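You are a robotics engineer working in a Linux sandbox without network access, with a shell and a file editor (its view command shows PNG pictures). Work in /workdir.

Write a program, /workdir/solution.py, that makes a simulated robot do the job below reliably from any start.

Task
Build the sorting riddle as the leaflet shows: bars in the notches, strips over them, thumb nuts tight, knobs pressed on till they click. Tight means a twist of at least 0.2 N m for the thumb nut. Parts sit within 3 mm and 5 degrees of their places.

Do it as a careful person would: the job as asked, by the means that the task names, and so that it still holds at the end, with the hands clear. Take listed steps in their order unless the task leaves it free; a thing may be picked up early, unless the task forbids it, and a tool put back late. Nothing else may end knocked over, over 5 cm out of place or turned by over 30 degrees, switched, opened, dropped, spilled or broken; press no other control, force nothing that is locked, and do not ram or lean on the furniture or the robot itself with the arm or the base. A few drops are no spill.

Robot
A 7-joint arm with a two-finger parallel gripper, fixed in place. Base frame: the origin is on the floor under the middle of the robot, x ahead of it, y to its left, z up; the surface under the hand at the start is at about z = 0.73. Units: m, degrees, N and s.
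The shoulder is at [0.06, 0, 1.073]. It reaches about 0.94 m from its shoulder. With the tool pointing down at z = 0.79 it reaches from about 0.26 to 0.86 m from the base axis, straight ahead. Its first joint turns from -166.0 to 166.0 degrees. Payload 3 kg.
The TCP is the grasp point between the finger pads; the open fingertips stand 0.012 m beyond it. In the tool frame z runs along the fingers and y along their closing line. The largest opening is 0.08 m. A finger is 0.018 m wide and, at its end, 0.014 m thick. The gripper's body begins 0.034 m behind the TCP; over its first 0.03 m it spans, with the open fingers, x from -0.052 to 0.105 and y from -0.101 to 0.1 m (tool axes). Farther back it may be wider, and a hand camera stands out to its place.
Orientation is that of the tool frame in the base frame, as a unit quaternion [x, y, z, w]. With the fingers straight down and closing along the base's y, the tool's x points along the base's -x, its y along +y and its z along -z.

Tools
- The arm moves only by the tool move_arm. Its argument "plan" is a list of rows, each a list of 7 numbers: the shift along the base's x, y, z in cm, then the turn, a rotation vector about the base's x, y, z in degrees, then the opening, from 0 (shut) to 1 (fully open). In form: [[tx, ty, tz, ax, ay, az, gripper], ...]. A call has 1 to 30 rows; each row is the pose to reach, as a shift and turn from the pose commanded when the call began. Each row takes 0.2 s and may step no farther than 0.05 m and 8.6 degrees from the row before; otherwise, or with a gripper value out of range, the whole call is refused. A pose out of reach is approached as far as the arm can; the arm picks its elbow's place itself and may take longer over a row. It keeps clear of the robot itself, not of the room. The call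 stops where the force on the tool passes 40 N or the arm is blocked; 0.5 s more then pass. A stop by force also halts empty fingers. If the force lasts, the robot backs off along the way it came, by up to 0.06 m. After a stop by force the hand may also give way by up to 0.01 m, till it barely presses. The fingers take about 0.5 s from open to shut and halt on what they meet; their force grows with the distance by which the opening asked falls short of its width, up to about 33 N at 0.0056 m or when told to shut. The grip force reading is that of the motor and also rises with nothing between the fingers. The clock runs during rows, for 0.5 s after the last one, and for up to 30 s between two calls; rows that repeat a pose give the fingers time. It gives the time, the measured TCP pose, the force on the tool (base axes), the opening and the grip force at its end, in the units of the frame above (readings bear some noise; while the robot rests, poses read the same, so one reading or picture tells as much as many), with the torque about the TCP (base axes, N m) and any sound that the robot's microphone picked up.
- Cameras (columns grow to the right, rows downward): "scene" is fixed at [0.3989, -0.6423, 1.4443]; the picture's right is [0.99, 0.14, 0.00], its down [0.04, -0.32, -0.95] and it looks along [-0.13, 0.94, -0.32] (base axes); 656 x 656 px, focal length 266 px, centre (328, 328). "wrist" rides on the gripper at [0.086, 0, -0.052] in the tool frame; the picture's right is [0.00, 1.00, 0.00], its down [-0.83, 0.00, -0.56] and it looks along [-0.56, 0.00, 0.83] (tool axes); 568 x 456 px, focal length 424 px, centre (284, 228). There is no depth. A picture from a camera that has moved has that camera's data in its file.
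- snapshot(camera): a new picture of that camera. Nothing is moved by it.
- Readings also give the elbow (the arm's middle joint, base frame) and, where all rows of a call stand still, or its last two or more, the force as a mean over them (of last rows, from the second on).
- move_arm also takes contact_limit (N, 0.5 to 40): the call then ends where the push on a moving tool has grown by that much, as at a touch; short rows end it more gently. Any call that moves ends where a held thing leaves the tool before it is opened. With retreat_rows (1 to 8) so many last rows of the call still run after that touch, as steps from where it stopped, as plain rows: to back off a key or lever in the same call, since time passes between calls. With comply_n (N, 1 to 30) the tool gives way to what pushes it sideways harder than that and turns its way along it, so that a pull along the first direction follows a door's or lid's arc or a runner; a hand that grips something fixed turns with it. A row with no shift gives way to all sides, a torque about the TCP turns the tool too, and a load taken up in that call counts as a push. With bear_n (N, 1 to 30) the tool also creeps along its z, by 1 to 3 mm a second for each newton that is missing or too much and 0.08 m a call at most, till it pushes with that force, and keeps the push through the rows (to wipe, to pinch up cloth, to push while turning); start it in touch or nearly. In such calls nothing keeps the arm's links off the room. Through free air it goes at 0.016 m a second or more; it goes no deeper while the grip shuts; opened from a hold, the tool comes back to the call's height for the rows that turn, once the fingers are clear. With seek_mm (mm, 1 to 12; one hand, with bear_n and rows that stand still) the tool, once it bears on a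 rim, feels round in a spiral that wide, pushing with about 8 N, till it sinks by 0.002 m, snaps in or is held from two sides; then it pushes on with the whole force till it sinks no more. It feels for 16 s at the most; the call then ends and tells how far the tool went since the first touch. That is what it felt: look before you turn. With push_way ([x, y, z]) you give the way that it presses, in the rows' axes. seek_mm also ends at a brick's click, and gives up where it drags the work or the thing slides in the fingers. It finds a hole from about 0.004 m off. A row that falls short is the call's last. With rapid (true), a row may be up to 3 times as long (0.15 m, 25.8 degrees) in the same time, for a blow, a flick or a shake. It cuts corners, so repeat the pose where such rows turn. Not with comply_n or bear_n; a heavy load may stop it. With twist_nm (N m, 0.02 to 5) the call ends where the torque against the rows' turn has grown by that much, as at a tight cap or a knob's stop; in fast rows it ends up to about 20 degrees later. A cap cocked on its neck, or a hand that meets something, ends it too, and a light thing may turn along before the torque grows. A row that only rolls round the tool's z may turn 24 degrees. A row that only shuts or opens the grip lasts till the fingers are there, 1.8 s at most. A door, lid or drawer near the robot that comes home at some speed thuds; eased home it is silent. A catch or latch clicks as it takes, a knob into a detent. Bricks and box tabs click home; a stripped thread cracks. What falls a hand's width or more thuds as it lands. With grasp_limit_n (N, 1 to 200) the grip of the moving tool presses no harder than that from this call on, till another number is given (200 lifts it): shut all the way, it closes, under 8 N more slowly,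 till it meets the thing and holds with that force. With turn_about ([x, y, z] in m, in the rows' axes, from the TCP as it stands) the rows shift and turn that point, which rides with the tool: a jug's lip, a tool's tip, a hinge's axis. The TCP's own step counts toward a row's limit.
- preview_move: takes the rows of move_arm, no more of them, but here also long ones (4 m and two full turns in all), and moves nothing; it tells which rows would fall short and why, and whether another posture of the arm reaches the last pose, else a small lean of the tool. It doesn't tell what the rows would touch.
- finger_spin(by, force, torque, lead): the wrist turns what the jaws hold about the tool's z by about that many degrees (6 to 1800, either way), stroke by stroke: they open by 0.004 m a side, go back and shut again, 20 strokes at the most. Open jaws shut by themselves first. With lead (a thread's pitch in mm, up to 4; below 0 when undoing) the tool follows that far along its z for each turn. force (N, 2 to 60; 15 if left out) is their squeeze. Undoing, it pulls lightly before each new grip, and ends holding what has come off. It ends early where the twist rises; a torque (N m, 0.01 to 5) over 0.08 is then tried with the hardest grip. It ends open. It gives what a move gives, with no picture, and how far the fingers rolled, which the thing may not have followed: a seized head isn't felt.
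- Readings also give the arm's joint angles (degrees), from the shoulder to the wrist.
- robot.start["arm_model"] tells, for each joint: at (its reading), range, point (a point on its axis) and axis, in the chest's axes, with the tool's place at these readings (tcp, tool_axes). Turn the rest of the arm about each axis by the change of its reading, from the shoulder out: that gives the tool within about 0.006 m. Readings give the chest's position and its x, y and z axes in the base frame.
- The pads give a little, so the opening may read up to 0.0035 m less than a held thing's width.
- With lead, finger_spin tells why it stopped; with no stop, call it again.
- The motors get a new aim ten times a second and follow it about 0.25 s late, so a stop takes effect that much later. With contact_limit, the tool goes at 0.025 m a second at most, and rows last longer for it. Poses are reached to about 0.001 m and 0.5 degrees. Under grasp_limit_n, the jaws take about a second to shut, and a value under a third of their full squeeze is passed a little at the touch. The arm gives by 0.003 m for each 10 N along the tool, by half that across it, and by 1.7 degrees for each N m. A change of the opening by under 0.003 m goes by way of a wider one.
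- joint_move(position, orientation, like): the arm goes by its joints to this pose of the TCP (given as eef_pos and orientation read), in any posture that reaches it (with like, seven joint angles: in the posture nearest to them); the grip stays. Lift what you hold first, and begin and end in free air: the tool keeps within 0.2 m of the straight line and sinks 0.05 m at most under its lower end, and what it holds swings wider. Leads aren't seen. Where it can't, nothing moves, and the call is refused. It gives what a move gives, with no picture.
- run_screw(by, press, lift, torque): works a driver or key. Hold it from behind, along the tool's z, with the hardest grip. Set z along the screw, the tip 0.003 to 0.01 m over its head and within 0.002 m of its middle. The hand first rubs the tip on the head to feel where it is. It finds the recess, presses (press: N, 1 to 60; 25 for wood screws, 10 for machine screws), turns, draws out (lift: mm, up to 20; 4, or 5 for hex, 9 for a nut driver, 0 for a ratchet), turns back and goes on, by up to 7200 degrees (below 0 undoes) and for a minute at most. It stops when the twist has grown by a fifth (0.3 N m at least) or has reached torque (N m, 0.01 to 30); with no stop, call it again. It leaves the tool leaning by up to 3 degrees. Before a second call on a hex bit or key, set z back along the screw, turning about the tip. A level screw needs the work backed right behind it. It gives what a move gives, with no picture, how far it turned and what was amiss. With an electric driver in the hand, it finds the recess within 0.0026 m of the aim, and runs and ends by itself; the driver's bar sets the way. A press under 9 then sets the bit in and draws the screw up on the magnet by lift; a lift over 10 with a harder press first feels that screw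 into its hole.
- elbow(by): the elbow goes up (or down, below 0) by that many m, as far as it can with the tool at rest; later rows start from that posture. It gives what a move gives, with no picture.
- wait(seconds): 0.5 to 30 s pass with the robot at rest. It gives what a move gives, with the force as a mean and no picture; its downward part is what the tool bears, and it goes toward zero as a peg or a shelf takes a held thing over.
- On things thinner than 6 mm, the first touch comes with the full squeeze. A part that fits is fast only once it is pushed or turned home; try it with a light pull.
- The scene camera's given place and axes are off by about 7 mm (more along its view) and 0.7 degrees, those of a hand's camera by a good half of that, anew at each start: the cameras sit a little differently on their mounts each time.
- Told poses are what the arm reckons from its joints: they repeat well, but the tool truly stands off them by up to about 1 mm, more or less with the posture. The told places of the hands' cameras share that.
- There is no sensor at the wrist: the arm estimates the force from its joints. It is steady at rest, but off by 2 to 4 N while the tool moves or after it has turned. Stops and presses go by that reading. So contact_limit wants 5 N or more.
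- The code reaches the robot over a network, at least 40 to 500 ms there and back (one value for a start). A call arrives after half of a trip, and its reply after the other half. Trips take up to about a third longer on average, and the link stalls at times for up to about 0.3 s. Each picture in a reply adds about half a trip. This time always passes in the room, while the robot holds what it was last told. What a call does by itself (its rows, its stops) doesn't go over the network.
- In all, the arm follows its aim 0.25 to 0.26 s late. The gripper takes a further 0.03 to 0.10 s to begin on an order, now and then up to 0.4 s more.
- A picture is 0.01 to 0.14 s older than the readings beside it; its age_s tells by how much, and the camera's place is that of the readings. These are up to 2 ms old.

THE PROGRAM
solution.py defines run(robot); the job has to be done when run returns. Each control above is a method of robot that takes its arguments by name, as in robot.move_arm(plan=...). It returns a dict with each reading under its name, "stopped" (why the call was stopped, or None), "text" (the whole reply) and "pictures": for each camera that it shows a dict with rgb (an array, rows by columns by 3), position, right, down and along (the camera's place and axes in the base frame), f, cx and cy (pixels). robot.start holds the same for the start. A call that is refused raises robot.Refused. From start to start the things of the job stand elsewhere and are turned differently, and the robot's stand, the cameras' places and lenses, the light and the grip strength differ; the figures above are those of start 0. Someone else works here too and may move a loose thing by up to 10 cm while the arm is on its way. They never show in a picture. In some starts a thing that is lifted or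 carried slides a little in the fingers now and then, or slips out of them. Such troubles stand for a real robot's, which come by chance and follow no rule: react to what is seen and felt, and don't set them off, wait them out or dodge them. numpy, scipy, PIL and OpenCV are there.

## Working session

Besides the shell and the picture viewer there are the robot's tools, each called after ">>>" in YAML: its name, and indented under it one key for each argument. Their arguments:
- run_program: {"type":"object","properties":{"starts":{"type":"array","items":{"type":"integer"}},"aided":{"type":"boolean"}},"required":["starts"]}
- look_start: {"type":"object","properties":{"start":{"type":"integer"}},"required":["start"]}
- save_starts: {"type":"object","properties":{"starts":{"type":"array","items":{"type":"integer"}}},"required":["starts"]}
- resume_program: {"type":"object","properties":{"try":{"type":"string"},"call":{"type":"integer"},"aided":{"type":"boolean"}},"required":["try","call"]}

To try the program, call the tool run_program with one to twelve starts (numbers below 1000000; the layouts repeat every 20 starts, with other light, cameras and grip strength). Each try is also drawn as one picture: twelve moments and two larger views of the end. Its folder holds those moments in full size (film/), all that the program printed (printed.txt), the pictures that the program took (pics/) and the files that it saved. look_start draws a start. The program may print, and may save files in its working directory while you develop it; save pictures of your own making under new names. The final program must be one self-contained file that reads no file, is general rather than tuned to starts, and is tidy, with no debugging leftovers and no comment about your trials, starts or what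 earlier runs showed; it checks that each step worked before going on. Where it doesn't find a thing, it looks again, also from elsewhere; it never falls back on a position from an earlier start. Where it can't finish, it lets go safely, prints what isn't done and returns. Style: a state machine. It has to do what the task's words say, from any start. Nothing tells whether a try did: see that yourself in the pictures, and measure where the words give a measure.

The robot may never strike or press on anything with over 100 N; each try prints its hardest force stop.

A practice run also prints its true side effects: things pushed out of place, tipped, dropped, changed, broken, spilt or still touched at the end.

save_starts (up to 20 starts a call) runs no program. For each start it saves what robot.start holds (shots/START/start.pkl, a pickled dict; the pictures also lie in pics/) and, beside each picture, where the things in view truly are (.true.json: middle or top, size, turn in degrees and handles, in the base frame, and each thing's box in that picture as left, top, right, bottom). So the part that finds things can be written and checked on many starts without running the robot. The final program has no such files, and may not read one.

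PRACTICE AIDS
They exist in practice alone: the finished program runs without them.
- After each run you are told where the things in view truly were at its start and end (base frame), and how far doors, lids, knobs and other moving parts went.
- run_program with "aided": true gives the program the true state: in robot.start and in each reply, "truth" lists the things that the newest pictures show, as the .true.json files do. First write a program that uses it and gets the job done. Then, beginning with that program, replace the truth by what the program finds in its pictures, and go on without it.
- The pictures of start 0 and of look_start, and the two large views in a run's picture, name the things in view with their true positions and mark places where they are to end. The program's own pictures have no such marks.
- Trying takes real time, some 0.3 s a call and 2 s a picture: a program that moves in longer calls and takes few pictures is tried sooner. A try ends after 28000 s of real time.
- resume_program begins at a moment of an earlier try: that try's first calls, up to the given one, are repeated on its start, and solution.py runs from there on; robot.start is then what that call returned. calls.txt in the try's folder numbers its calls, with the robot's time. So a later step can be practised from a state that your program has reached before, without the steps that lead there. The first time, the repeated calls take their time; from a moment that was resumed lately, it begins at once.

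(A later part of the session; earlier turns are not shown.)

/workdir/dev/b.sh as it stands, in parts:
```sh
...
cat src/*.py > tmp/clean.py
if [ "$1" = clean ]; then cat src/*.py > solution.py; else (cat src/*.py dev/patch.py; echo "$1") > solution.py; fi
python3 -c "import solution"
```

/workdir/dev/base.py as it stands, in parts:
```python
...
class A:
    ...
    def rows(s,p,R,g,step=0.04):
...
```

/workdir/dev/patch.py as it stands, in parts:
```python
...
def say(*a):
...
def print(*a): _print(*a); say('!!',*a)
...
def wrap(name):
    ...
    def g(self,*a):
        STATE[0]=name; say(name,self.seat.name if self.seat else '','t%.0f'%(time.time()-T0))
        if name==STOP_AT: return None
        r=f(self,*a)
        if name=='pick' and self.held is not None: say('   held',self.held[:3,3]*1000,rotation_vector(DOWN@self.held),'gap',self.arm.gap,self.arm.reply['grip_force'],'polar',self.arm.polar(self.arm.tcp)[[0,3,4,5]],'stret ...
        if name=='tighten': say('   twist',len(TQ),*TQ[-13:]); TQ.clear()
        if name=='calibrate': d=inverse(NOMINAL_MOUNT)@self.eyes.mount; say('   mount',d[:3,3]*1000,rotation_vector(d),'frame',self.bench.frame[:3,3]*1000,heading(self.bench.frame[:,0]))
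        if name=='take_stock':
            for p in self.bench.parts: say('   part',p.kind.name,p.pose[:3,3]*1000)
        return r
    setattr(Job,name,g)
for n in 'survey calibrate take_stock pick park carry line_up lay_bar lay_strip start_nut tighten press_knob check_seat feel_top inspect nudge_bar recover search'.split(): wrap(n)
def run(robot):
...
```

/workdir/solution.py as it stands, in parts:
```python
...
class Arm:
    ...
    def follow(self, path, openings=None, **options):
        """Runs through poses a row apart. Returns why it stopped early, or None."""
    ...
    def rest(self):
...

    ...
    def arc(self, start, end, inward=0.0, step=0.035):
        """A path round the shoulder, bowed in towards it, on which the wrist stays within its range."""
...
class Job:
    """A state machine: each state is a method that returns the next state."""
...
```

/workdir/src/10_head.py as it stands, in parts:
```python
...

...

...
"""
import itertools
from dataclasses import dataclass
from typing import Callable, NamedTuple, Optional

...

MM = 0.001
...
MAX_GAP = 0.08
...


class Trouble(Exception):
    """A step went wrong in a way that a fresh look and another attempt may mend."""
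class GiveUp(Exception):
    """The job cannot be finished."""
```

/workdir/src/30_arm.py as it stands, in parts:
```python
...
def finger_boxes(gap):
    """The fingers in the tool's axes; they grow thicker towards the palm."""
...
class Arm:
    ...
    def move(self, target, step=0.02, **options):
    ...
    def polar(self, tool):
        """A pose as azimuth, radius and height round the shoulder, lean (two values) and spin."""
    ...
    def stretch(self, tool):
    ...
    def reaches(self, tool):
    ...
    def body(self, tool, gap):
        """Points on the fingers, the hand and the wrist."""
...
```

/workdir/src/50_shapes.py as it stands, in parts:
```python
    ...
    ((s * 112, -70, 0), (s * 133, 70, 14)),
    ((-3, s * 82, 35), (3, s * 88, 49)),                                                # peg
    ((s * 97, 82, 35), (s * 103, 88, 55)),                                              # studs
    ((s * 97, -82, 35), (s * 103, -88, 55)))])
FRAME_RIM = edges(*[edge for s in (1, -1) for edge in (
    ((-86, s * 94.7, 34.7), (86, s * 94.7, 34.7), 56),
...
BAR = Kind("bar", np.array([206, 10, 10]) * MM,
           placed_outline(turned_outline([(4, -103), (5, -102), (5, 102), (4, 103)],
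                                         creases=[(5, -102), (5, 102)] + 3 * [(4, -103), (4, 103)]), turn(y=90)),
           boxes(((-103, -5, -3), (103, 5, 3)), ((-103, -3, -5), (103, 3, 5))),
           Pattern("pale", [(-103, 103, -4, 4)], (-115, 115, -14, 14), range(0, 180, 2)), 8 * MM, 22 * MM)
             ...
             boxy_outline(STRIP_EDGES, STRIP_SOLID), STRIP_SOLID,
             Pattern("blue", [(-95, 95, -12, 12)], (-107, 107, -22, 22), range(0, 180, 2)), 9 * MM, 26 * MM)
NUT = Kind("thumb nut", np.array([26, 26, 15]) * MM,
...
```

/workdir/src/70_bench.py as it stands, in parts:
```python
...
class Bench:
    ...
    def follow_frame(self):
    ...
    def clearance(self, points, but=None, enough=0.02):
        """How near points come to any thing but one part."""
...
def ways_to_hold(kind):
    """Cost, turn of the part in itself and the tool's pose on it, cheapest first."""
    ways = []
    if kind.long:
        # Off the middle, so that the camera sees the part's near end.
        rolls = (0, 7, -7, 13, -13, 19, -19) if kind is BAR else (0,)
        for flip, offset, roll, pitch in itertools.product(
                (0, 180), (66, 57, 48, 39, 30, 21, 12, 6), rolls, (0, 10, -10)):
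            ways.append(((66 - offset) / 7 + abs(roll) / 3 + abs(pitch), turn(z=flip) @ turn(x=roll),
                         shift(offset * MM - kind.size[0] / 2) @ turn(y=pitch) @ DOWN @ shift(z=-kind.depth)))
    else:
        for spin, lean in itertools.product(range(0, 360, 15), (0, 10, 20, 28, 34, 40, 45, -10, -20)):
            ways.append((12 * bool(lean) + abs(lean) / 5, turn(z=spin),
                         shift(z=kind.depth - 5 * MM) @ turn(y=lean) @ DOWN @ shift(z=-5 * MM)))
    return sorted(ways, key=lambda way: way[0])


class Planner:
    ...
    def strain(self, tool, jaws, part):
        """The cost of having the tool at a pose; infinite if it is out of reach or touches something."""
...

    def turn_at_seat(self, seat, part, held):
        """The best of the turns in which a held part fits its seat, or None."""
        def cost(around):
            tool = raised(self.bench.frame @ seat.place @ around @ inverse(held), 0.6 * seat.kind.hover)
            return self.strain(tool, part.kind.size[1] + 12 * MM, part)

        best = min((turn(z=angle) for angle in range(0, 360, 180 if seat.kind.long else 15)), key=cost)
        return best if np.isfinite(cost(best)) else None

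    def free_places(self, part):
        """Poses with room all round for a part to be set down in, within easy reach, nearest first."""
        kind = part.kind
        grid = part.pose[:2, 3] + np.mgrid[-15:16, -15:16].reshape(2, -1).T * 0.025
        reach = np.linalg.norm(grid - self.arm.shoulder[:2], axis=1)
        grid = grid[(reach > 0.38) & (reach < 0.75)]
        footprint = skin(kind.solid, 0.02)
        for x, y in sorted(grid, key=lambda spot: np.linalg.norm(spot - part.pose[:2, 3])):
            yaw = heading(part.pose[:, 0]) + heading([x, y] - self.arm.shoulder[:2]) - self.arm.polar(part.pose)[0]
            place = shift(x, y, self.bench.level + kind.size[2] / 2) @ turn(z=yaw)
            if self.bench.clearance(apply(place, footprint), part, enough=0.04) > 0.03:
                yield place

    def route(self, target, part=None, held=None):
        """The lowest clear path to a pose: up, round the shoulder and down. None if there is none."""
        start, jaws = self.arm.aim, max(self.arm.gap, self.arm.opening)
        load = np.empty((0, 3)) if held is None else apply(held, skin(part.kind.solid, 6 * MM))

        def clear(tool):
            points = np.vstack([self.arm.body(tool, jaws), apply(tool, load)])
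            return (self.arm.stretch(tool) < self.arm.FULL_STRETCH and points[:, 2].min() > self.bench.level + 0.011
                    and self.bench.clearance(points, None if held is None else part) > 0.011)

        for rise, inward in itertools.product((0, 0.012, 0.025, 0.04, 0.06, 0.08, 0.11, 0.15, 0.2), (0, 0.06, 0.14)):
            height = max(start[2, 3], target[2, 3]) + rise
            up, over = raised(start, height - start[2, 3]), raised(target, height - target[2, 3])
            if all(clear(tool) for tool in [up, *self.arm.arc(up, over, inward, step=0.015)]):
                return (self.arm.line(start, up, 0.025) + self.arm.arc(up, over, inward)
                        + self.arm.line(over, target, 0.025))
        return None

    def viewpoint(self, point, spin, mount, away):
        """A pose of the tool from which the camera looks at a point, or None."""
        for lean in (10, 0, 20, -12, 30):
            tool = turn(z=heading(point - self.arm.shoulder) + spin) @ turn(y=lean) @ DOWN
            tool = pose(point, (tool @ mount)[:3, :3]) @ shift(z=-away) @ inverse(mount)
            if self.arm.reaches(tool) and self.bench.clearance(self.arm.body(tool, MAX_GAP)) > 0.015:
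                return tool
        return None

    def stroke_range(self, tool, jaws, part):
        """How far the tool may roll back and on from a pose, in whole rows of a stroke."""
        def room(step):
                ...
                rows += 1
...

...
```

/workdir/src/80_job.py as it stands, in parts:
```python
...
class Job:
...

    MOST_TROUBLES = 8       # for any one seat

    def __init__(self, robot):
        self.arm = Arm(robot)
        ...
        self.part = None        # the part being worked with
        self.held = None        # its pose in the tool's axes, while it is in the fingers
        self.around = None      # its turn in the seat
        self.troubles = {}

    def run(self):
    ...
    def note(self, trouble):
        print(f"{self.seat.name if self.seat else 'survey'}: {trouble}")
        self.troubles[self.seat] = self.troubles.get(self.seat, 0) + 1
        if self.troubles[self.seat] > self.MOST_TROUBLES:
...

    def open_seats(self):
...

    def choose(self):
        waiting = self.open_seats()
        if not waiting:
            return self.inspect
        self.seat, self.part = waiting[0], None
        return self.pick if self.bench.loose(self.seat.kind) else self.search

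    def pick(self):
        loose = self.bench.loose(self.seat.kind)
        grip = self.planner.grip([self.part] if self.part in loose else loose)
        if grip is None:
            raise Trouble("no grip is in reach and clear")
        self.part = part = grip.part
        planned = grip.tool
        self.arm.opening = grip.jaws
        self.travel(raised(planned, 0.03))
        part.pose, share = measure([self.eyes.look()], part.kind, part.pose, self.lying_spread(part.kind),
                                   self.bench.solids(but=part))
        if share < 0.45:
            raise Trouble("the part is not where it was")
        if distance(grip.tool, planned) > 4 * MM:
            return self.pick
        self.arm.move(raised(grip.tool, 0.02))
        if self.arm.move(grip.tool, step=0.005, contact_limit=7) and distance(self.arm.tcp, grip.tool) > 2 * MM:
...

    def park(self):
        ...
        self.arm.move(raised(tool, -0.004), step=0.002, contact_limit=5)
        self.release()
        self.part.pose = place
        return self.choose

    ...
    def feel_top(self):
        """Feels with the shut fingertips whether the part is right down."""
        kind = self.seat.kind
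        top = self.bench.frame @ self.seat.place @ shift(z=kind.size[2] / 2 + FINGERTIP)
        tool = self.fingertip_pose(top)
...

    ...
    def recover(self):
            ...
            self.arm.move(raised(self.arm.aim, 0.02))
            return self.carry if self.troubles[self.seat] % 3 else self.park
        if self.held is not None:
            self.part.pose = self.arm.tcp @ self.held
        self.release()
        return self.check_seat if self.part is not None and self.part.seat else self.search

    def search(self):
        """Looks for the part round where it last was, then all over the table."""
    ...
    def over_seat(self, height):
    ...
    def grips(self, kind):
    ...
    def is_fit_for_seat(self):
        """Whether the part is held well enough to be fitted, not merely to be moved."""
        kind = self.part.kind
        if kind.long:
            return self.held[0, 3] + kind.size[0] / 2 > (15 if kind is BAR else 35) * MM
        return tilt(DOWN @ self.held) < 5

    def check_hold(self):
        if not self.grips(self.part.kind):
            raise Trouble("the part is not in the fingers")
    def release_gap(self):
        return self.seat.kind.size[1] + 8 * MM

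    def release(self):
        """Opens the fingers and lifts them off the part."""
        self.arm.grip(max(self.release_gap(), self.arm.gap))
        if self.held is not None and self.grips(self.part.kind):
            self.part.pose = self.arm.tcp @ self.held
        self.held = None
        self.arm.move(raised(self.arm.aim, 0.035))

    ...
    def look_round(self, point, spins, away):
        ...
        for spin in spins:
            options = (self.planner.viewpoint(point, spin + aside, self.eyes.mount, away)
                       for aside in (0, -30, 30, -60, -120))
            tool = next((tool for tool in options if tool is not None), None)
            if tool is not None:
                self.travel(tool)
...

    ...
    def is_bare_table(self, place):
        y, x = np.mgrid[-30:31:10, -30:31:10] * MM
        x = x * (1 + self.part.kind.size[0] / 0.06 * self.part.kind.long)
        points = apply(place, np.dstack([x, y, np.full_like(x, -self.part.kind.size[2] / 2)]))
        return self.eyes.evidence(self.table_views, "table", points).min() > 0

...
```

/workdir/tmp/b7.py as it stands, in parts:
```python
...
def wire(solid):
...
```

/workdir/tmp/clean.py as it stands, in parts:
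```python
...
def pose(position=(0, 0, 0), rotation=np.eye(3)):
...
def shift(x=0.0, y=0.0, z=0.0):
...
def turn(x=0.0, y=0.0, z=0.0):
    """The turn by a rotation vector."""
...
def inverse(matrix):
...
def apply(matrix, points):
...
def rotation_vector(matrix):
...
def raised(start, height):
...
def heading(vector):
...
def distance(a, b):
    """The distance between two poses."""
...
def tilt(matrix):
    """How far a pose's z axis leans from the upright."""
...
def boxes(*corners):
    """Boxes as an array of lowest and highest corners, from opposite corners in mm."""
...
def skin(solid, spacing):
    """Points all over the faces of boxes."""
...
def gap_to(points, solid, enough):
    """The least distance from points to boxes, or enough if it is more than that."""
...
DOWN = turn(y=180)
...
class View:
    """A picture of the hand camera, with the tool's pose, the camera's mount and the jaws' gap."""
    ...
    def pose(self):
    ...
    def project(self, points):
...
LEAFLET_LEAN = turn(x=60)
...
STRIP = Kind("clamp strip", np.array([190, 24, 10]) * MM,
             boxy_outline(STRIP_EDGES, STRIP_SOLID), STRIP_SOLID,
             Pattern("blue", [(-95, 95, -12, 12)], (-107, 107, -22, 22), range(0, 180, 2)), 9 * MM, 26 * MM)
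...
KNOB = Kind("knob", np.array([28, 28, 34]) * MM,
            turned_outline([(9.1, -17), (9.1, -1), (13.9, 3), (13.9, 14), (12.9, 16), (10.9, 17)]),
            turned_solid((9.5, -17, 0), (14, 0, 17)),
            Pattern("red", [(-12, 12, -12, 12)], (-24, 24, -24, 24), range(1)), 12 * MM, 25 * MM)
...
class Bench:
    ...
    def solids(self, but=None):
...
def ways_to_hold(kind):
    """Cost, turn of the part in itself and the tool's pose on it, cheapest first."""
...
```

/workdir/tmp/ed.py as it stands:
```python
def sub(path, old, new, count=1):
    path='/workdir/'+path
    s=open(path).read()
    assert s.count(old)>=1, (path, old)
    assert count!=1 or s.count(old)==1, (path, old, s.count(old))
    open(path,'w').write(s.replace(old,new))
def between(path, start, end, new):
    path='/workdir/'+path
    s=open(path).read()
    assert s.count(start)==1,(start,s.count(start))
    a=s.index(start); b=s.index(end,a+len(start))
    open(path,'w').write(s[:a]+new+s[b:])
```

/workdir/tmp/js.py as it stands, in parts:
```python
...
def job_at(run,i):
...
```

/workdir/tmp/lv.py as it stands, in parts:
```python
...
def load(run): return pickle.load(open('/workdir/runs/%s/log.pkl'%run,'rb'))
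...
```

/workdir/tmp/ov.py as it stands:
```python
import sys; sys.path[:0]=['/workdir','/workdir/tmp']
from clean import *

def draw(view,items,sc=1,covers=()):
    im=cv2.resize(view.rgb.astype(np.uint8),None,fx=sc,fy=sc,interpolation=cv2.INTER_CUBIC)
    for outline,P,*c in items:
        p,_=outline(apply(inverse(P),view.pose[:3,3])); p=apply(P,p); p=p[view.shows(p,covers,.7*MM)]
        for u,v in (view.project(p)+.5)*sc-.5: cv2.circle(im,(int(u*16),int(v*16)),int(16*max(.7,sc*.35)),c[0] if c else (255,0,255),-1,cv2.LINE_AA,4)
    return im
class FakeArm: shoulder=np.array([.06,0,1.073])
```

```bash
cd /workdir && sed -n '/pick clamp strip 1/,/pick thumb nut 1/p' runs/023_start12/trace.txt | awk '!/fit/ || $NF>0.8' | cut -c1-170; grep -n "" runs/023_start12/calls.txt | awk -F: '$1>=176 && $1<=186' | cut -c1-200; python3 - <<'E'
import sys; sys.path.insert(0,'/workdir/tmp')
from js import *
import glob
for run in sorted(glob.glob('/workdir/runs/02[23]_*')):
    e=load(run.split('/')[-1])[15]; F=e['frame']; F=pose(F[:3,3])@turn(z=135); d=inverse(F)@e['leaflet']@inverse(LEAFLET_LEAN)
    print(run[-10:],d[:3,3]*1000,rotation_vector(d))
E
```

```text
  300 pick clamp strip 1 t219
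  307    fit clamp strip v33 n1 [-0.1 -0.2 -0.5] [-0.   0.1 -0.1] 1.00
  312    held [-29.1   0.    9. ] [-0.2 -0.   0.2] gap 0.023 32.5 polar [ 38.3  -0.1  -0.1 -68.1] stretch 0.368
  312 carry clamp strip 1 t224
  320 line_up clamp strip 1 t230
  322    fit clamp strip v34 n1 [ 0.1  0.1 -0.2] [-0.  -0.2 -0. ] 0.82
  322    fit clamp strip v34 n1 [ 0.1  0.1 -2. ] [0.  4.7 0. ] 0.82
  322    fit clamp strip v34 n1 [0.4 0.1 0.9] [ 0.   5.7 -0. ] 0.82
  322    fit clamp strip v34 n1 [ 0.1  0.1 -1.4] [-0.   2.6 -0. ] 0.82
  322    fit clamp strip v34 n1 [0.2 0.  1.7] [-0.   3.3 -0. ] 0.82
  322    fit clamp strip v34 n1 [ 0.1  0.1 -0.5] [ 0.   0.1 -0. ] 0.82
  322    fit clamp strip v34 n1 [0.  0.  2.6] [-0.   0.8 -0.1] 0.82
  322    fit clamp strip v34 n1 [0.1 0.  0.5] [-0.  -2.5 -0.1] 0.82
  322    fit clamp strip v34 n1 [-0.1 -0.   3.3] [-0.  -1.6 -0.1] 0.82
  322    fit clamp strip v34 n1 [-0.3 -0.2  3.5] [ 0.  -3.5 -0.2] 0.81
  322    frame [0.  0.2 0.2] -0.1
  327 lay_strip clamp strip 1 t235
  330    lowered to -0.3 F [ 0.3 -1.4  3.1]
  331    stop r 1: the force on the tool passed its limit at 40 N (the readings are from after the stop) [] [436.7 549.9 777.3] F [ 0.6 -1.8  3.5] gap 0.0322
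  333 check_seat clamp strip 1 t241
  334    frame [ 0.7  0.2 -0.2] -0.27
  334    fit clamp strip v35 n1 [-2.   0.4 -0.4] [ 0.  -0.   0.1] 0.96
  334 feel_top clamp strip 1 t242
  339    stop r 7: touch [] [417.  530.8 788.1] F [0.  0.6 0.5] gap 0.0
  340 pick clamp strip 2 t246
  344    fit clamp strip v36 n1 [ 0.1  0.1 -0.4] [-0. -0. -0.] 1.00
  349    held [-28.7   0.    8.6] [-0.1 -0.1  0.1] gap 0.023 33.0 polar [ 32.6  -0.2  -0.1 192. ] stretch 0.598
  349 carry clamp strip 2 t250
  351 line_up clamp strip 2 t252
  352    fit clamp strip v37 n1 [-0.   0.1 -0.1] [-0.  -0.2  0. ] 0.91
  352    fit clamp strip v37 n1 [0.4 0.  1.4] [ 0.   5.4 -0. ] 0.91
  352    fit clamp strip v37 n1 [ 0.   0.1 -1. ] [-0.   2.3  0. ] 0.91
  352    fit clamp strip v37 n1 [0.2 0.1 2.4] [0.  2.7 0. ] 0.91
  352    fit clamp strip v37 n1 [0.  0.1 0.2] [-0.  -0.5  0. ] 0.91
  352    fit clamp strip v37 n1 [-0.   0.   2.9] [-0.   0.6 -0. ] 0.86
  352    fit clamp strip v37 n1 [-0.  0.  1.] [-0.  -2.9 -0. ] 0.91
  352    fit clamp strip v37 n1 [-0.2  0.   3.7] [-0.  -1.9 -0. ] 0.84
  352    fit clamp strip v37 n1 [-0.1  0.   1.4] [-0. -5. -0.] 0.84
  352    frame [-0.4 -0.5  0.1] 0.4
  357 lay_strip clamp strip 2 t256
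  359    stop r 6: touch [] [578.3 409.3 795.3] F [ 0.5  0.5 -0.6] gap 0.023
  359    lowered to 16.2 F [ 0.5  0.5 -0.6]
  362    stop r 3: it sank and bears again, or is held from two sides; the commanded pose is now the mea [] [578.2 409.1 778.7] F [1.2 0.7 1.9] gap 0.023
  365 check_seat clamp strip 2 t268
  366    frame [-0.6  0.5 -0.1] 0.43
  366    fit clamp strip v38 n1 [-2.3 -0.8 -0.2] [ 0.  -0.  -0.4] 0.91
  366 feel_top clamp strip 2 t269
  371    stop r 7: touch [] [558.6 388.5 788.2] F [ 0.9 -1.3  1.6] gap 0.0
  372 pick thumb nut 1 t276
176:176 291.6 s move_arm
177:177 292.8 s move_arm
178:178 294.1 s wait
179:179 294.4 s snapshot
180:180 296.6 s move_arm
181:181 298.8 s move_arm
182:182 299.9 s move_arm
183:183 305.9 s move_arm
184:184 307.1 s wait
185:185 307.4 s snapshot
186:186 308.5 s move_arm
022_start0 [ -28.4 -180.2    6.6] [  -0.2    0.5 -178.7]
022_start2 [  24.9 -223.8    6.2] [  0.1  -0.3 172.3]
022_start4 [ -76.5 -215.1    6.1] [ -0.3   0.2 172.7]
022_start5 [ -65.5 -201.8    7. ] [ -0.2  -0.1 173.7]
022_start6 [  55.1 -203.1    6.1] [   0.6    0.  -178.3]
022_start7 [  36.1 -215.8   -2.3] [   2.6    1.  -175.7]
23_start10 [  33.5 -226.3    8.7] [ -1.6  -0.4 175.7]
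23_start11 [  79.4 -169.7    4.3] [  -0.1   -1.5 -179.6]
23_start12 [ -43.7 -164.8    5.8] [  -0.1   -1.6 -178. ]
023_start7 [  33.8 -205.1    6.4] [  -0.2    1.2 -178.8]
023_start8 [  83.2 -211.     7.1] [  -1.     0.6 -177.7]
023_start9 [ -63.  -207.4    6.7] [ -0.1  -0.  169.9]
```

```bash
cd /workdir/tmp && python3 - <<'E'
from js import *
import glob
for s in range(20):
    rs=[r.split('/')[-1] for r in sorted(glob.glob(f'/workdir/runs/0*_start{s}'))]
    L=load(rs[-1]); print(s,rs[-1],len(L),list(L[0].keys()) if s in(13,) else '', [e.get('state') for e in L][:13] if s==13 else '')
E
ls *.py | tr '\n' ' '
```

```text
0 022_start0 65  
1 021_start1 42  
2 022_start2 61  
3 021_start3 62  
4 022_start4 59  
5 022_start5 61  
6 022_start6 64  
7 023_start7 60  
8 023_start8 47  
9 023_start9 70  
10 023_start10 60  
11 023_start11 61  
12 023_start12 63  
13 017_start13 7 ['tag', 'pic', 'tcp', 'gap', 'mount', 'frame', 'truth'] [None, None, None, None, None, None, None]
14 017_start14 7  
15 017_start15 7  
16 021_start16 70  
17 017_start17 7  
18 017_start18 7  
19 017_start19 7  
a1.py a2.py a3.py a4.py a5.py a6.py a7.py a8.py a9.py b1.py b2.py b3.py b4.py b5.py b6.py b7.py b8.py b9.py c1.py c2.py c3.py c4.py c5.py c6.py clean.py data.py ed.py fit0.py js.py lv.py mont.py ov.py tile.py tr.py 
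```

```bash
cd /workdir/tmp && cat > c7.py <<'E'
from js import *
ims=[]
for run in ('022_start0','022_start2','022_start4','022_start5','022_start6','023_start7','023_start8','023_start9','023_start10','023_start11','023_start12','021_start16'):
    j,L=job_at(run,12)
    y,x=np.mgrid[1.1:-.7:-.004,-.4:1.25:.004]; pts=np.dstack([x,y,0*x+.73])
    acc=np.zeros(x.shape+(3,)); n=np.zeros(x.shape)+1e-6
    for v in j.table_views[:7]:
        px=v.project(pts).astype(np.float32); ok=(px[...,0]>0)&(px[...,0]<567)&(px[...,1]>0)&(px[...,1]<350)
        w=ok*np.exp(-((px[...,0]-284)/60)**2)
        acc+=cv2.remap(v.rgb,px,None,cv2.INTER_LINEAR)*w[...,None]; n+=w*1.0
    im=(acc/np.maximum(n,1e-12)[...,None]).clip(0,255).astype(np.uint8).copy()
    for r in (.38,.75,.88): cv2.circle(im,(int(.46/.004),int(1.1/.004)),int(r/.004),(255,255,0),1)
    cv2.putText(im,run,(3,14),0,0.45,(255,255,0),1); ims.append(im)
cv2.imwrite('o.png',np.vstack([np.hstack(ims[i:i+4]) for i in range(0,12,4)])[...,::-1])
E
python3 c7.py
```

```text
(no output)
```

View /workdir/tmp/o.png

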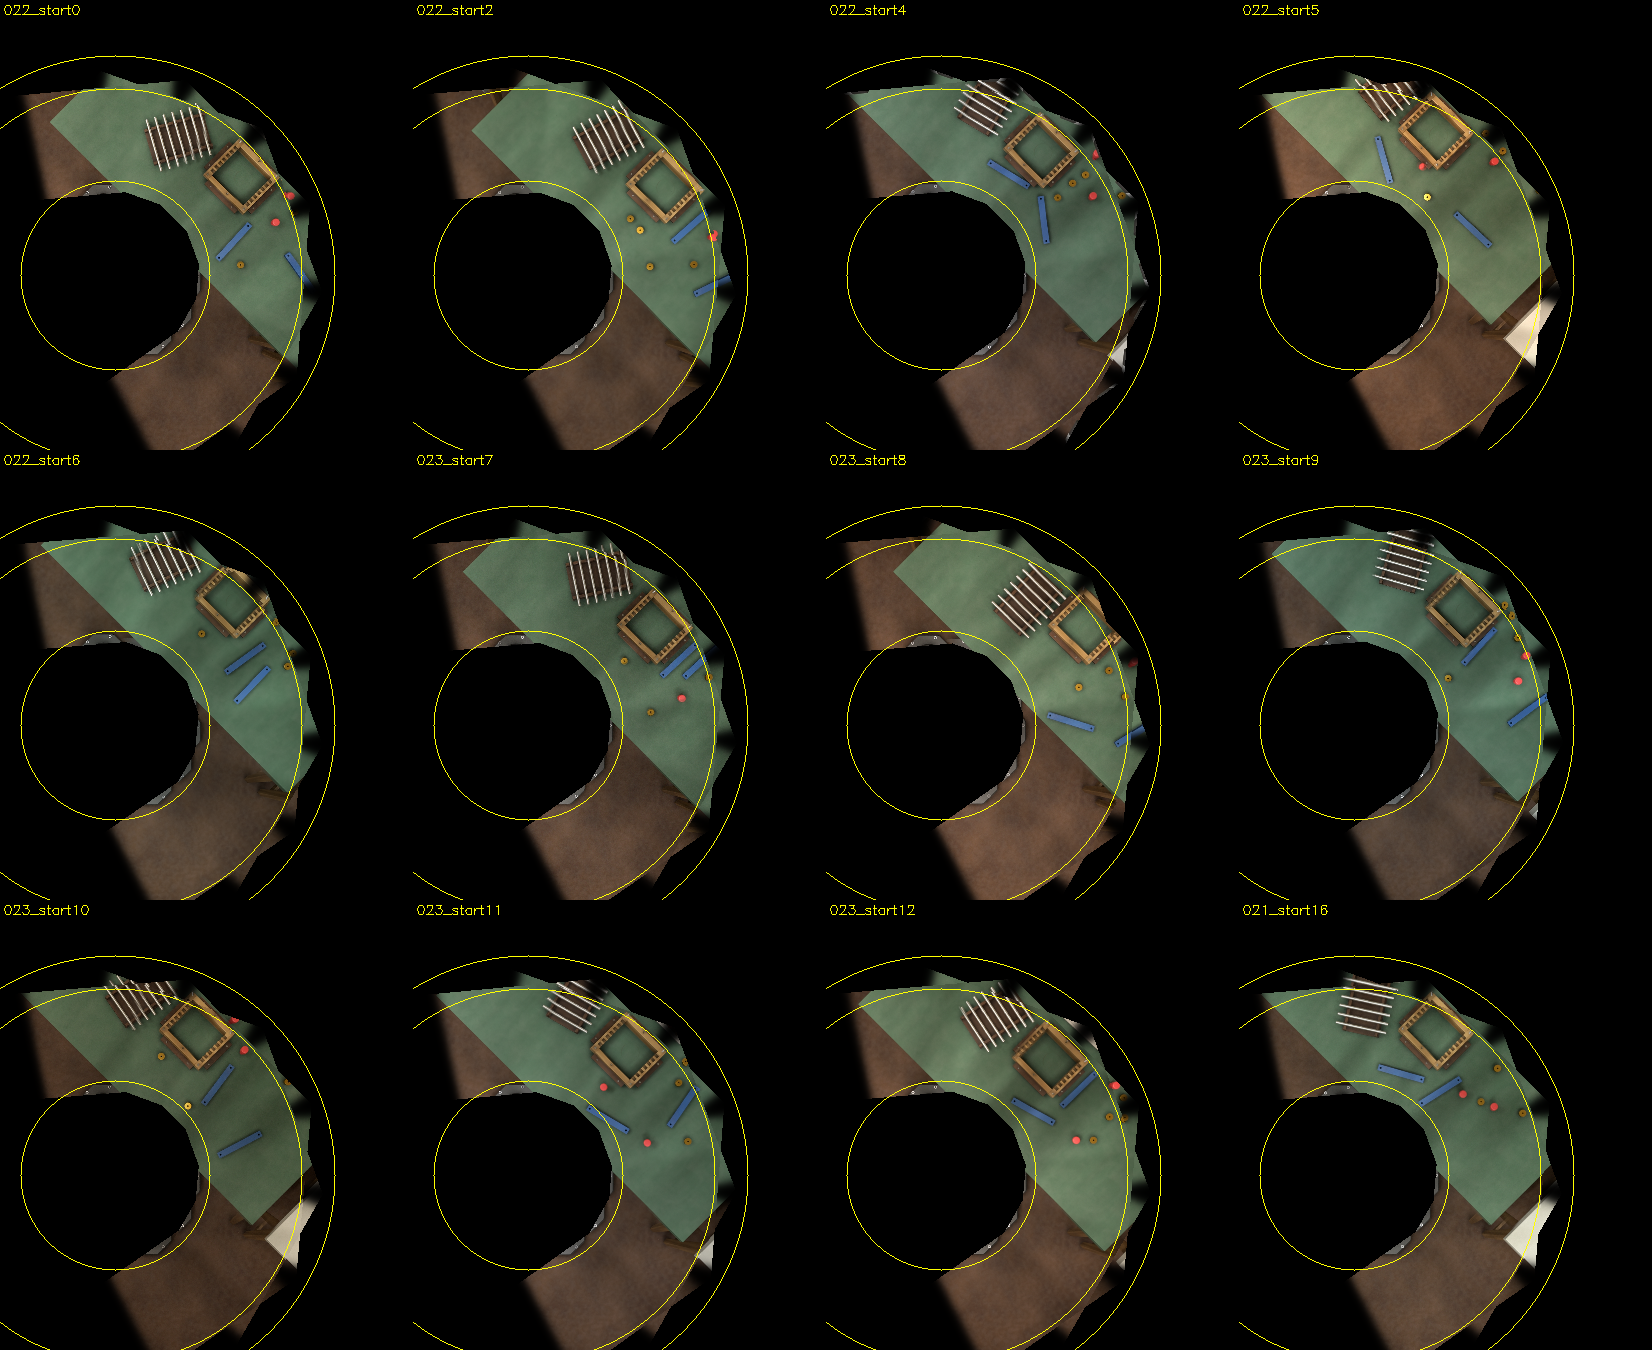

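```bash
cd /workdir/tmp && python3 - <<'E'
from ed import *
J='src/80_job.py'; B='src/70_bench.py'; S='src/50_shapes.py'
sub(S,'''    ((-3, s * 82, 35), (3, s * 88, 49)),                                                # peg
    ((s * 97, 82, 35), (s * 103, 88, 55)),                                              # studs
    ((s * 97, -82, 35), (s * 103, -88, 55)))])
''','''    ((-5, s * 80, 35), (5, s * 90, 49)),                                                # peg, with a margin
    ((s * 95, 80, 35), (s * 105, 90, 55)),                                              # studs, likewise
    ((s * 95, -80, 35), (s * 105, -90, 55)))])
''')
sub(S,'range(0, 180, 2)), 9 * MM, 26 * MM)','range(0, 180, 2)), 10 * MM, 26 * MM)')
sub(B,'''        for spin, lean in itertools.product(range(0, 360, 15), (0, 10, 20, 28, 34, 40, 45, -10, -20)):
            ways.append((12 * bool(lean) + abs(lean) / 5, turn(z=spin),
                         shift(z=kind.depth - 5 * MM) @ turn(y=lean) @ DOWN @ shift(z=-5 * MM)))
''','''        for spin, lean, high in itertools.product(range(0, 360, 15), (0, 10, 20, 28, 34, 40, 45, -10, -20), (0, 5)):
            ways.append((12 * bool(lean or high) + abs(lean) / 5 + high, turn(z=spin),
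                         shift(z=kind.depth + (high - 5) * MM) @ turn(y=lean) @ DOWN @ shift(z=-5 * MM)))
''')
sub(B,'''    def turn_at_seat''','''    def clearing_grip(self, parts):
        """A grip on a loose part that has to be set aside before one of some parts can be taken, or None."""
        stock = self.bench.parts
        pairs = [(part, other) for part in parts for other in stock
                 if other is not part and other.seat is None and distance(part.pose, other.pose) < 0.25]
        for part, other in sorted(pairs, key=lambda pair: distance(pair[0].pose, pair[1].pose)):
            self.bench.parts = [thing for thing in stock if thing is not other]
            freed = self.grip([part])
            self.bench.parts = stock
            if freed and (grip := self.grip([other])):
                return grip
        return None

    def turn_at_seat''')
between(B,'''    def free_places''','''    def route''','''    def free_places(self, part):
        """Poses within easy reach for a part to be set down in: the near and roomy ones first."""
        kind, places = part.kind, []
        footprint = skin(kind.solid, 0.02)
        for spot in part.pose[:2, 3] + np.mgrid[-13:14, -13:14].reshape(2, -1).T * 0.03:
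            reach = spot - self.arm.shoulder[:2]
            if 0.4 < np.linalg.norm(reach) < 0.72:
                yaw = heading(part.pose[:, 0]) + heading(reach) - self.arm.polar(part.pose)[0]
                place = shift(*spot, self.bench.level + kind.size[2] / 2) @ turn(z=yaw)
                room = self.bench.clearance(apply(place, footprint), part, enough=0.13)
                if room > 0.03:
                    places.append((distance(place, part.pose) - 4 * room, place))
        return [place for _, place in sorted(places, key=lambda entry: entry[0])]

''')
between(B,'''    def viewpoint''','''    def stroke_range''','''    def viewpoint(self, point, spin, mount, away):
        """A pose of the tool that the arm can get to, from which the camera looks at a point, or None."""
        for aside, lean in itertools.product((0, -30, 30, -60, -120), (10, 0, 20, -12, 30)):
            tool = turn(z=heading(point - self.arm.shoulder) + spin + aside) @ turn(y=lean) @ DOWN
            tool = pose(point, (tool @ mount)[:3, :3]) @ shift(z=-away) @ inverse(mount)
            if self.arm.reaches(tool) and self.bench.clearance(self.arm.body(tool, MAX_GAP)) > 0.015 and self.route(tool):
                return tool
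        return None

''')
sub(J,'''            options = (self.planner.viewpoint(point, spin + aside, self.eyes.mount, away)
                       for aside in (0, -30, 30, -60, -120))
            tool = next((tool for tool in options if tool is not None), None)
''','''            tool = self.planner.viewpoint(point, spin, self.eyes.mount, away)
''')
between(J,'''    def choose(self):''','''        planned = grip.tool''','''    def choose(self):
        waiting = self.open_seats()
        if not waiting:
            return self.inspect
        self.seat, self.part = waiting[0], None
        loose = self.bench.loose(self.seat.kind)
        if not loose:
            return self.search
        self.picks[self.seat] += 1
        if self.picks[self.seat] > self.MOST_PICKS:
            raise GiveUp("the part cannot be taken up properly")
        self.grip = self.planner.grip(loose) or self.planner.clearing_grip(loose)
        self.part = self.grip.part if self.grip else loose[0]
        if self.grip is None:
            raise Trouble("no grip is in reach and clear")
        return self.pick

    def pick(self):
        grip, part = self.grip, self.part
''')
sub(J,'''        if distance(grip.tool, planned) > 4 * MM:
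            return self.pick
''','''        if distance(grip.tool, planned) > 4 * MM:
            return self.choose
''')
sub(J,'''    MOST_TROUBLES = 8       # for any one seat
''','''    MOST_TROUBLES = 8       # for any one seat
    MOST_PICKS = 24
''')
sub(J,'''        self.held = None        # its pose in''','''        self.grip = None        # the grip planned on it
        self.held = None        # its pose in''')
sub(J,'''        self.troubles = {}
''','''        self.troubles, self.picks = Counter(), Counter()
''')
sub(J,'self.troubles[self.seat] = self.troubles.get(self.seat, 0) + 1','self.troubles[self.seat] += 1')
sub('src/10_head.py','import itertools\n','import itertools\nfrom collections import Counter\n')
sub(J,'''        kind = self.part.kind
        if kind.long:
            return self.held[0, 3] + kind.size[0] / 2 > (15 if kind is BAR else 35) * MM
        return tilt(DOWN @ self.held) < 5
''','''        kind = self.part.kind
        if kind is not self.seat.kind:
            return False
        if kind.long:
            return self.held[0, 3] + kind.size[0] / 2 > (15 if kind is BAR else 35) * MM
        return tilt(DOWN @ self.held) < 5 and self.held[2, 3] < kind.depth + 3 * MM
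''')
sub(J,'''            return self.carry if self.troubles[self.seat] % 3 else self.park''','''            return self.carry if self.troubles[self.seat] % 3 and self.is_fit_for_seat() else self.park''')
sub(J,'''        kind = self.seat.kind
        if self.part in self.bench.parts:''','''        kind = (self.part or self.seat).kind
        if self.part in self.bench.parts:''')
sub(J,'return self.seat.kind.size[1] + 8 * MM','return (self.part or self.seat).kind.size[1] + 8 * MM')
sub(J,'''        self.arm.grip(max(self.release_gap(), self.arm.gap))
        if self.held is not None and self.grips(self.part.kind):
            self.part.pose = self.arm.tcp @ self.held
        self.held = None
''','''        if self.held is not None:
            self.part.pose = self.arm.tcp @ self.held
            self.arm.move(raised(self.arm.aim, max(self.arm.tcp[2, 3] - self.arm.aim[2, 3], 0)))
        self.arm.grip(max(self.release_gap(), self.arm.gap))
        self.held = None
''')
sub(J,'''        if self.held is not None:
            self.part.pose = self.arm.tcp @ self.held
        self.release()
        return self.check_seat if''','''        self.release()
        return self.check_seat if''')
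sub(J,'''        y, x = np.mgrid[-30:31:10, -30:31:10] * MM
        x = x * (1 + self.part.kind.size[0] / 0.06 * self.part.kind.long)
''','''        y, x = np.mgrid[-50:51:10, -50:51:10] * MM
        x = x * (1 + self.part.kind.size[0] / 0.1)
''')
sub('dev/patch.py',"'survey calibrate take_stock pick park","'survey calibrate take_stock choose pick park")
sub('dev/patch.py',"STATE[0]=name; say(name,self.seat.name if self.seat else '','t%.0f'%(time.time()-T0))","STATE[0]=name\n        if name!='choose': say(name,self.seat.name if self.seat else '','t%.0f'%(time.time()-T0))")
E
cat > c4.py <<'E'
# offline planner check
from js import *
import glob,time
for run in sys.argv[1:]:
    L=load(run); n=[i for i,e in enumerate(L) if e['state']=='pick'][0]
    j,L=job_at(run,n); b=j.bench; out=[]; t0=time.time()
    for seat in j.seats:
      for tries in range(5):
        loose=b.loose(seat.kind)
        if not loose: out.append('NONE'); break
        g=j.planner.grip(loose) or j.planner.clearing_grip(loose)
        if g is None: out.append(seat.name+':NOGRIP'); break
        c=b.clearance(j.arm.body(g.tool,g.jaws),g.part); k=g.part.kind
        j.seat,j.part=seat,g.part; j.held=held=inverse(g.tool)@g.part.pose@g.around
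        j.arm.aim=raised(g.tool,.03); j.arm.gap=j.arm.opening=k.size[1]
        ar=j.planner.turn_at_seat(seat,g.part,held) if j.is_fit_for_seat() else None
        desc='%s[%s c%.1f j%.0f t%.0f o%.0f z%.0f'%(seat.name[0]+seat.name[-1],k.name[0],c*1000,(g.jaws-k.size[1])*1000,tilt(DOWN@g.tool),(held[0,3]+k.size[0]/2)*1000 if k.long else 0,held[2,3]*1000)
        if ar is None:
            for place in j.planner.free_places(g.part):
                if j.is_bare_table(place) and np.isfinite(j.planner.strain(place@inverse(held),j.release_gap(),g.part)): break
            else: place=None
            out.append(desc+' park %s %s]'%(place is not None and round(distance(place,g.part.pose)*1000),'' if j.planner.route(raised(place@inverse(held),.012),g.part,held) else 'NOROUTE')); g.part.pose=place; continue
        j.around=ar
        if not j.planner.route(j.over_seat(k.hover),g.part,held): out.append(desc+' NOROUTE]')
        elif c<.0025: out.append(desc+']')
        g.part.seat=seat; b.follow_frame(); break
    print(run,'%.0fs'%(time.time()-t0),*out,flush=True)
E
../dev/b.sh clean; (python3 c4.py 022_start{0,2,4,5,6} 021_start{1,3} > a.txt 2>&1 & python3 c4.py 023_start{7,8,9,10,11,12} 021_start16 > b.txt 2>&1; wait; cat a.txt b.txt)
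```

```text
022_start0 9s t3[t c15.5 j12 t10 o0 z8 park 228 ] t4[t c20.0 j12 t28 o0 z9 park 277 ]
022_start2 9s c2[c c0.9 j12 t10 o66 z5] k2[k c10.0 j12 t45 o0 z10 park 384 ]
022_start4 6s clamp strip 2:NOGRIP
022_start5 11s b7[b c8.8 j12 t7 o6 z8 park 403 ] t4[t c20.0 j12 t10 o0 z7 park 95 ] k2[k c6.0 j12 t20 o0 z12 park 240 ]
022_start6 12s k1[k c3.4 j12 t20 o0 z12 park 417 ] k2[k c20.0 j12 t40 o0 z10 park 323 ]
021_start1 7s t3[t c2.2 j12 t0 o0 z7] t4[t c20.0 j12 t10 o0 z7 park 201 ] k2[k c20.0 j12 t10 o0 z12 park 95 ]
021_start3 10s t4[t c8.6 j12 t10 o0 z8 park 295 ]
023_start7 11s clamp strip 2:NOGRIP t4[t c3.5 j12 t34 o0 z11 park 297 ] k2[k c20.0 j12 t28 o0 z11 park 283 ]
023_start8 7s t4[t c3.8 j12 t20 o0 z12 park 234 ] knob 2:NOGRIP
023_start9 15s c2[c c3.4 j12 t0 o21 z10 park 402 ] t3[t c1.5 j7 t0 o0 z7] t4[t c3.9 j12 t10 o0 z12 park 323 ]
023_start10 7s t4[t c20.0 j12 t10 o0 z7 park 108 ]
023_start11 11s t4[t c20.0 j12 t45 o0 z9 park 390 ]
023_start12 5s
021_start16 5s t4[t c20.0 j12 t20 o0 z8 park 300 ]
```

```bash
cd /workdir/tmp && python3 - <<'E'
from js import *
for run,kind in (('022_start4',STRIP),('023_start7',STRIP),('022_start2',STRIP),('023_start9',STRIP),('023_start12',STRIP),('023_start8',KNOB)):
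    L=load(run); n=[i for i,e in enumerate(L) if e['state']=='pick'][0]
    j,L=job_at(run,n); b=j.bench; F=pose(b.frame[:3,3])@turn(z=135)
    for p in b.loose(kind):
        d=inverse(F)@p.pose; print(run,'in frame',d[:2,3]*1000,heading(d[:,0]).round(),'r',np.linalg.norm(p.pose[:2,3]-j.arm.shoulder[:2]).round(3),j.planner.grip([p]) is not None)
j,L=job_at('023_start8',46); b=j.bench
p=max(b.loose(KNOB),key=lambda p:p.pose[1,3]); rows=[]
for cost,around,hold in ways_to_hold(KNOB):
    t=p.pose@around@hold
    if j.arm.stretch(t)<.716:
        body=j.arm.body(t,.035); gs=[gap_to(apply(inverse(w),body),s,.02) for w,s in b.solids(p)]
        rows.append((round(min(gs)*1000,1),int(np.argmin(gs)),round(j.arm.stretch(t),3),j.arm.polar(t)[3:],round((body[:,2].min()-.73)*1000,1)))
for r in sorted(rows,key=lambda r:-r[0])[:5]: print('     ',*r)
print(inverse(b.leaflet@inverse(LEAFLET_LEAN))@p.pose[:,3]*1000, set(r[1] for r in rows))
E
python3 lv.py o.png 023_start8:3,4 022_start4:36 cols=3 ov=0
```

```text
022_start4 in frame [-204.6  179.5] -37.0 r 0.465 True
022_start4 in frame [ 22.9 150. ] 13.0 r 0.485 False
023_start7 in frame [-228.2  -42.8] -92.0 r 0.735 True
023_start7 in frame [-162.2   17.6] -92.0 r 0.654 False
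022_start2 in frame [-424.9  121. ] -109.0 r 0.748 True
022_start2 in frame [-190.4   29.3] -94.0 r 0.676 True
023_start9 in frame [-469.    93.4] -98.0 r 0.695 True
023_start9 in frame [-151.    51.3] -86.0 r 0.589 True
023_start12 in frame [-101.4  185.1] 15.0 r 0.447 True
023_start12 in frame [-167.2   -2.9] -90.0 r 0.645 True
023_start8 in frame [-166.7 -118.4] -135.0 r 0.847 False
023_start8 in frame [-234.7  -28.1] -135.0 r 0.792 True
      0.0 0 0.713 [ -8.5 -18.2 -24.6] 14.4
      0.0 0 0.709 [ -3.5 -19.7  -9.6] 14.4
      0.0 12 0.709 [  1.8 -19.9   5.4] 14.4
      0.0 0 0.712 [  6.9 -18.7  20.5] 14.4
      0.0 12 0.713 [ -8.5 -18.2 155.4] 14.4
[ 246.  -103.     6.7 1000. ] {0, 11, 12}
```

View /workdir/tmp/o.png

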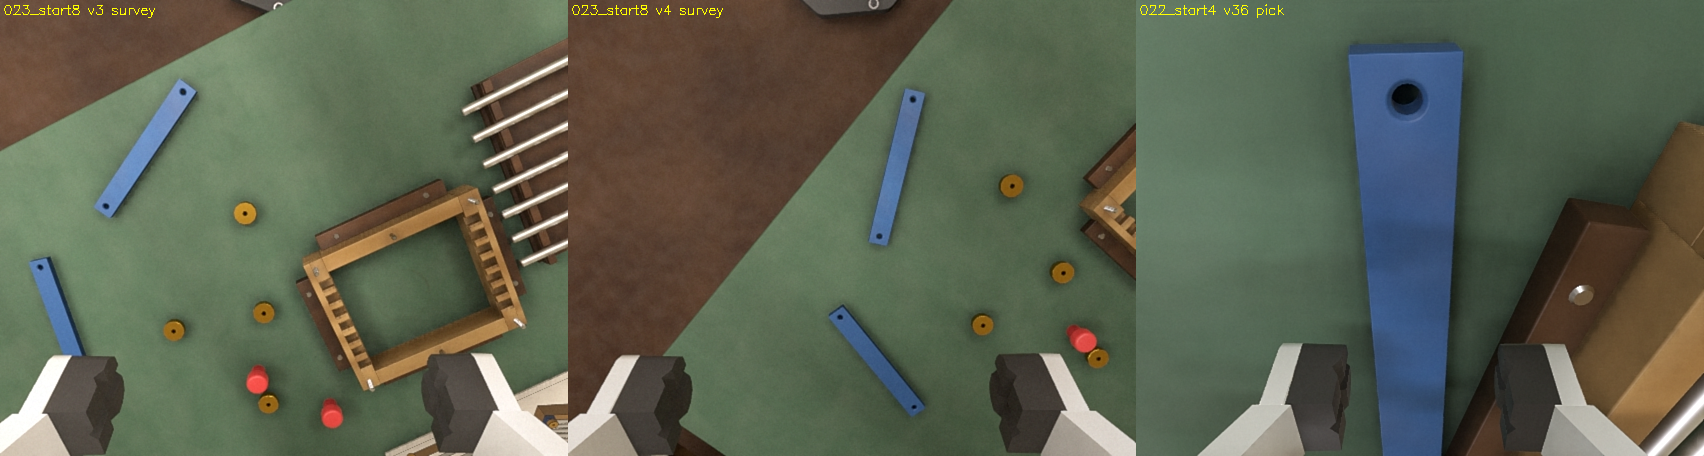

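```bash
cd /workdir && grep -l '"scene"\|'"'scene'" dev/*.py; grep -n "scene" dev/*.py | cut -c1-220; ls runs | head -20 | tr '\n' ' '; python3 - <<'E'
import pickle
s=pickle.load(open('shots/0/start.pkl','rb')); print(s.keys()); print(s['arm_model'])
E
```

```text
dev/e1.py
dev/e1.py:34:        a.go([0.25,-0.46,1.08],ori(yaw-20,0));a.snap('hand','scene')
002_start1 003_start1 004_start1 006_start1 007_start1 008_start1 009_start1 010_start1 011_start1 012_start1 013_start1 014_start1 015_start1 016_start0 016_start1 016_start2 016_start3 016_start4 016_start5 016_start6 dict_keys(['stopped', 'text', 'clock', 'eef_pos', 'orientation', 'ft_force', 'wrist_torque', 'finger_gap', 'grip_force', 'joint angles', 'elbow', 'chest position', 'chest axes', 'pictures', 'arm_model'])
{'at': [56.4, -2.08, 0.19, 125.64, 0.02, 56.48, 56.56], 'range': [[-164.0, 164.0], [-99.0, 99.0], [-164.0, 164.0], [6.0, 174.0], [-164.0, 164.0], [-33.0, 179.0], [-209.0, 119.0]], 'point': [[0.06, 0.0, 0.0], [0.06, 0.0, 0.0], [0.0536, -0.0096, 0.3158], [0.099, 0.0592, 0.3188], [0.3004, 0.3644, 0.1753], [0.3004, 0.3644, 0.1753], [0.3488, 0.4378, 0.0682]], 'axis': [[0.0, 0.0, 1.0], [-0.8329, 0.5534, 0.0], [-0.0201, -0.0303, 0.9993], [-0.8347, 0.5507, -0.0001], [0.459, 0.6956, -0.5527], [-0.8346, 0.5508, 0.0001], [-0.0004, -0.0005, -1.0]], 'slides': [False, False, False, False, False, False, False], 'tcp': [0.3488, 0.4378, -0.0318], 'tool_axes': [[-1.0, -0.0003, 0.0004], [-0.0003, 1.0, -0.0005], [-0.0004, -0.0005, -1.0]]}
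```

```bash
cd /workdir && cat > tmp/x1.py <<'E'

def run(robot):
    j=Job(robot); J[0]=j; a=j.arm
    cam=robot.start['pictures']['scene']; C=np.array(cam['position']); A=np.array(cam['along'])
    a.move(raised(a.aim,0.1),step=0.03)
    out=[]
    def snap():
        a.rest(); p=robot.snapshot(camera='scene')['pictures']['scene']; out.append((p,a.tcp,a.gap))
    spot=C+A*0.26+np.array([0,0,-0.06])
    base=pose(spot)@turn(z=heading(A))@DOWN
    a.follow(a.arc(a.aim,base)); a.opening=0.034
    for spin in (0,90,180,-90):
        t=pose(spot)@turn(z=heading(A)+spin)@DOWN
        a.follow(a.arc(a.aim,t)); snap()
    for spin,lean in ((90,60),(180,60)):
        t=pose(spot+[0,0,0.04])@turn(z=heading(spot-a.shoulder))@turn(y=-lean)@turn(z=spin)@DOWN
        a.follow(a.arc(a.aim,t)); snap()
    pickle.dump(out,open('hand.pkl','wb'))
E
(cat src/*.py dev/patch.py tmp/x1.py) > solution.py; python3 -c "import solution"
```

```text
(no output)
```

>>> run_program:
  starts: [11]
  aided: true

```text
start 11: the program ran to its end; ended at 33 s after 20 calls; force stops 0; side effects: none; picture: runs/024_start11/film.png
truly, at the start (base frame, m): aluminium bar middle [0.204, 0.618, 0.753], turned 0.0 degrees; aluminium bar middle [0.221, 0.648, 0.753], turned 0.0 degrees; aluminium bar middle [0.238, 0.677, 0.753], turned 0.0 degrees; aluminium bar middle [0.255, 0.706, 0.753], turned 0.0 degrees; aluminium bar middle [0.272, 0.736, 0.753], turned 0.0 degrees; aluminium bar middle [0.289, 0.765, 0.753], turned 0.0 degrees; aluminium bar middle [0.306, 0.795, 0.753], turned 0.0 degrees; clamp strip middle [0.676, 0.273, 0.735], turned -125.0 degrees; clamp strip middle [0.379, 0.224, 0.735], turned -31.0 degrees; thumb nut middle [0.841, 0.411, 0.737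], turned 154.0 degrees; thumb nut middle [0.658, 0.366, 0.737], turned -122.0 degrees; thumb nut middle [0.685, 0.447, 0.737], turned -78.0 degrees; thumb nut middle [0.694, 0.136, 0.737], turned 103.0 degrees; red knob middle [0.535, 0.131, 0.747], turned 130.0 degrees; red knob middle [0.363, 0.352, 0.747], turned -91.0 degrees; bar rest middle [0.255, 0.706, 0.741], turned -30.0 degrees
truly, at the end (base frame, m): aluminium bar middle [0.204, 0.618, 0.753], turned 0.0 degrees; aluminium bar middle [0.221, 0.648, 0.753], turned 0.0 degrees; aluminium bar middle [0.238, 0.677, 0.753], turned 0.0 degrees; aluminium bar middle [0.255, 0.706, 0.753], turned 0.0 degrees; aluminium bar middle [0.272, 0.736, 0.753], turned 0.0 degrees; aluminium bar middle [0.289, 0.765, 0.753], turned 0.0 degrees; aluminium bar middle [0.306, 0.795, 0.753], turned 0.0 degrees; clamp strip middle [0.676, 0.273, 0.735], turned -125.0 degrees; thumb nut middle [0.841, 0.411, 0.737], turned 154.0 degrees; thumb nut middle [0.658, 0.366, 0.737], turned -122.0 degrees; thumb nut middle [0.685, 0.447, 0.737], turned -78.0 degrees; thumb nut middle [0.694, 0.136, 0.737], turned 103.0 degrees; red knob middle [0.363, 0.352, 0.747], turned -91.0 degrees
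```

```bash
cd /workdir/tmp && cat > c8.py <<'E'
from js import *
from b7 import wire
out=pickle.load(open('/workdir/runs/024_start11/hand.pkl','rb')); ims=[]
HB=boxes(((-34, -103, -32), (34, 103, -100)),((66, -19, -36), (108, 19, -100)),((34, -19, -55), (66, 19, -100)),((-54, -45, -42), (-34, 45, -100)))
for p,tcp,gap in out:
    cam=pose(p['position'],np.array([p['right'],p['down'],p['along']]).T)
    v=View(p,cam,np.eye(4),0.0); v.shows=lambda pts,*a:np.ones(len(pts),bool)
    sc=2; im=draw(v,[(wire(HB),tcp),(wire(finger_boxes(gap)),tcp,(0,255,255))],sc)
    u,w=(v.project(apply(tcp,[0.01,0,-.06]))*sc).astype(int); ims.append(np.pad(im,((400,400),(400,400),(0,0)))[w+160:w+640,u+100:u+700])
cv2.imwrite('o.png',np.vstack([np.hstack(ims[i:i+3]) for i in range(0,6,3)])[...,::-1])
E
python3 c8.py
```

```text
(no output)
```

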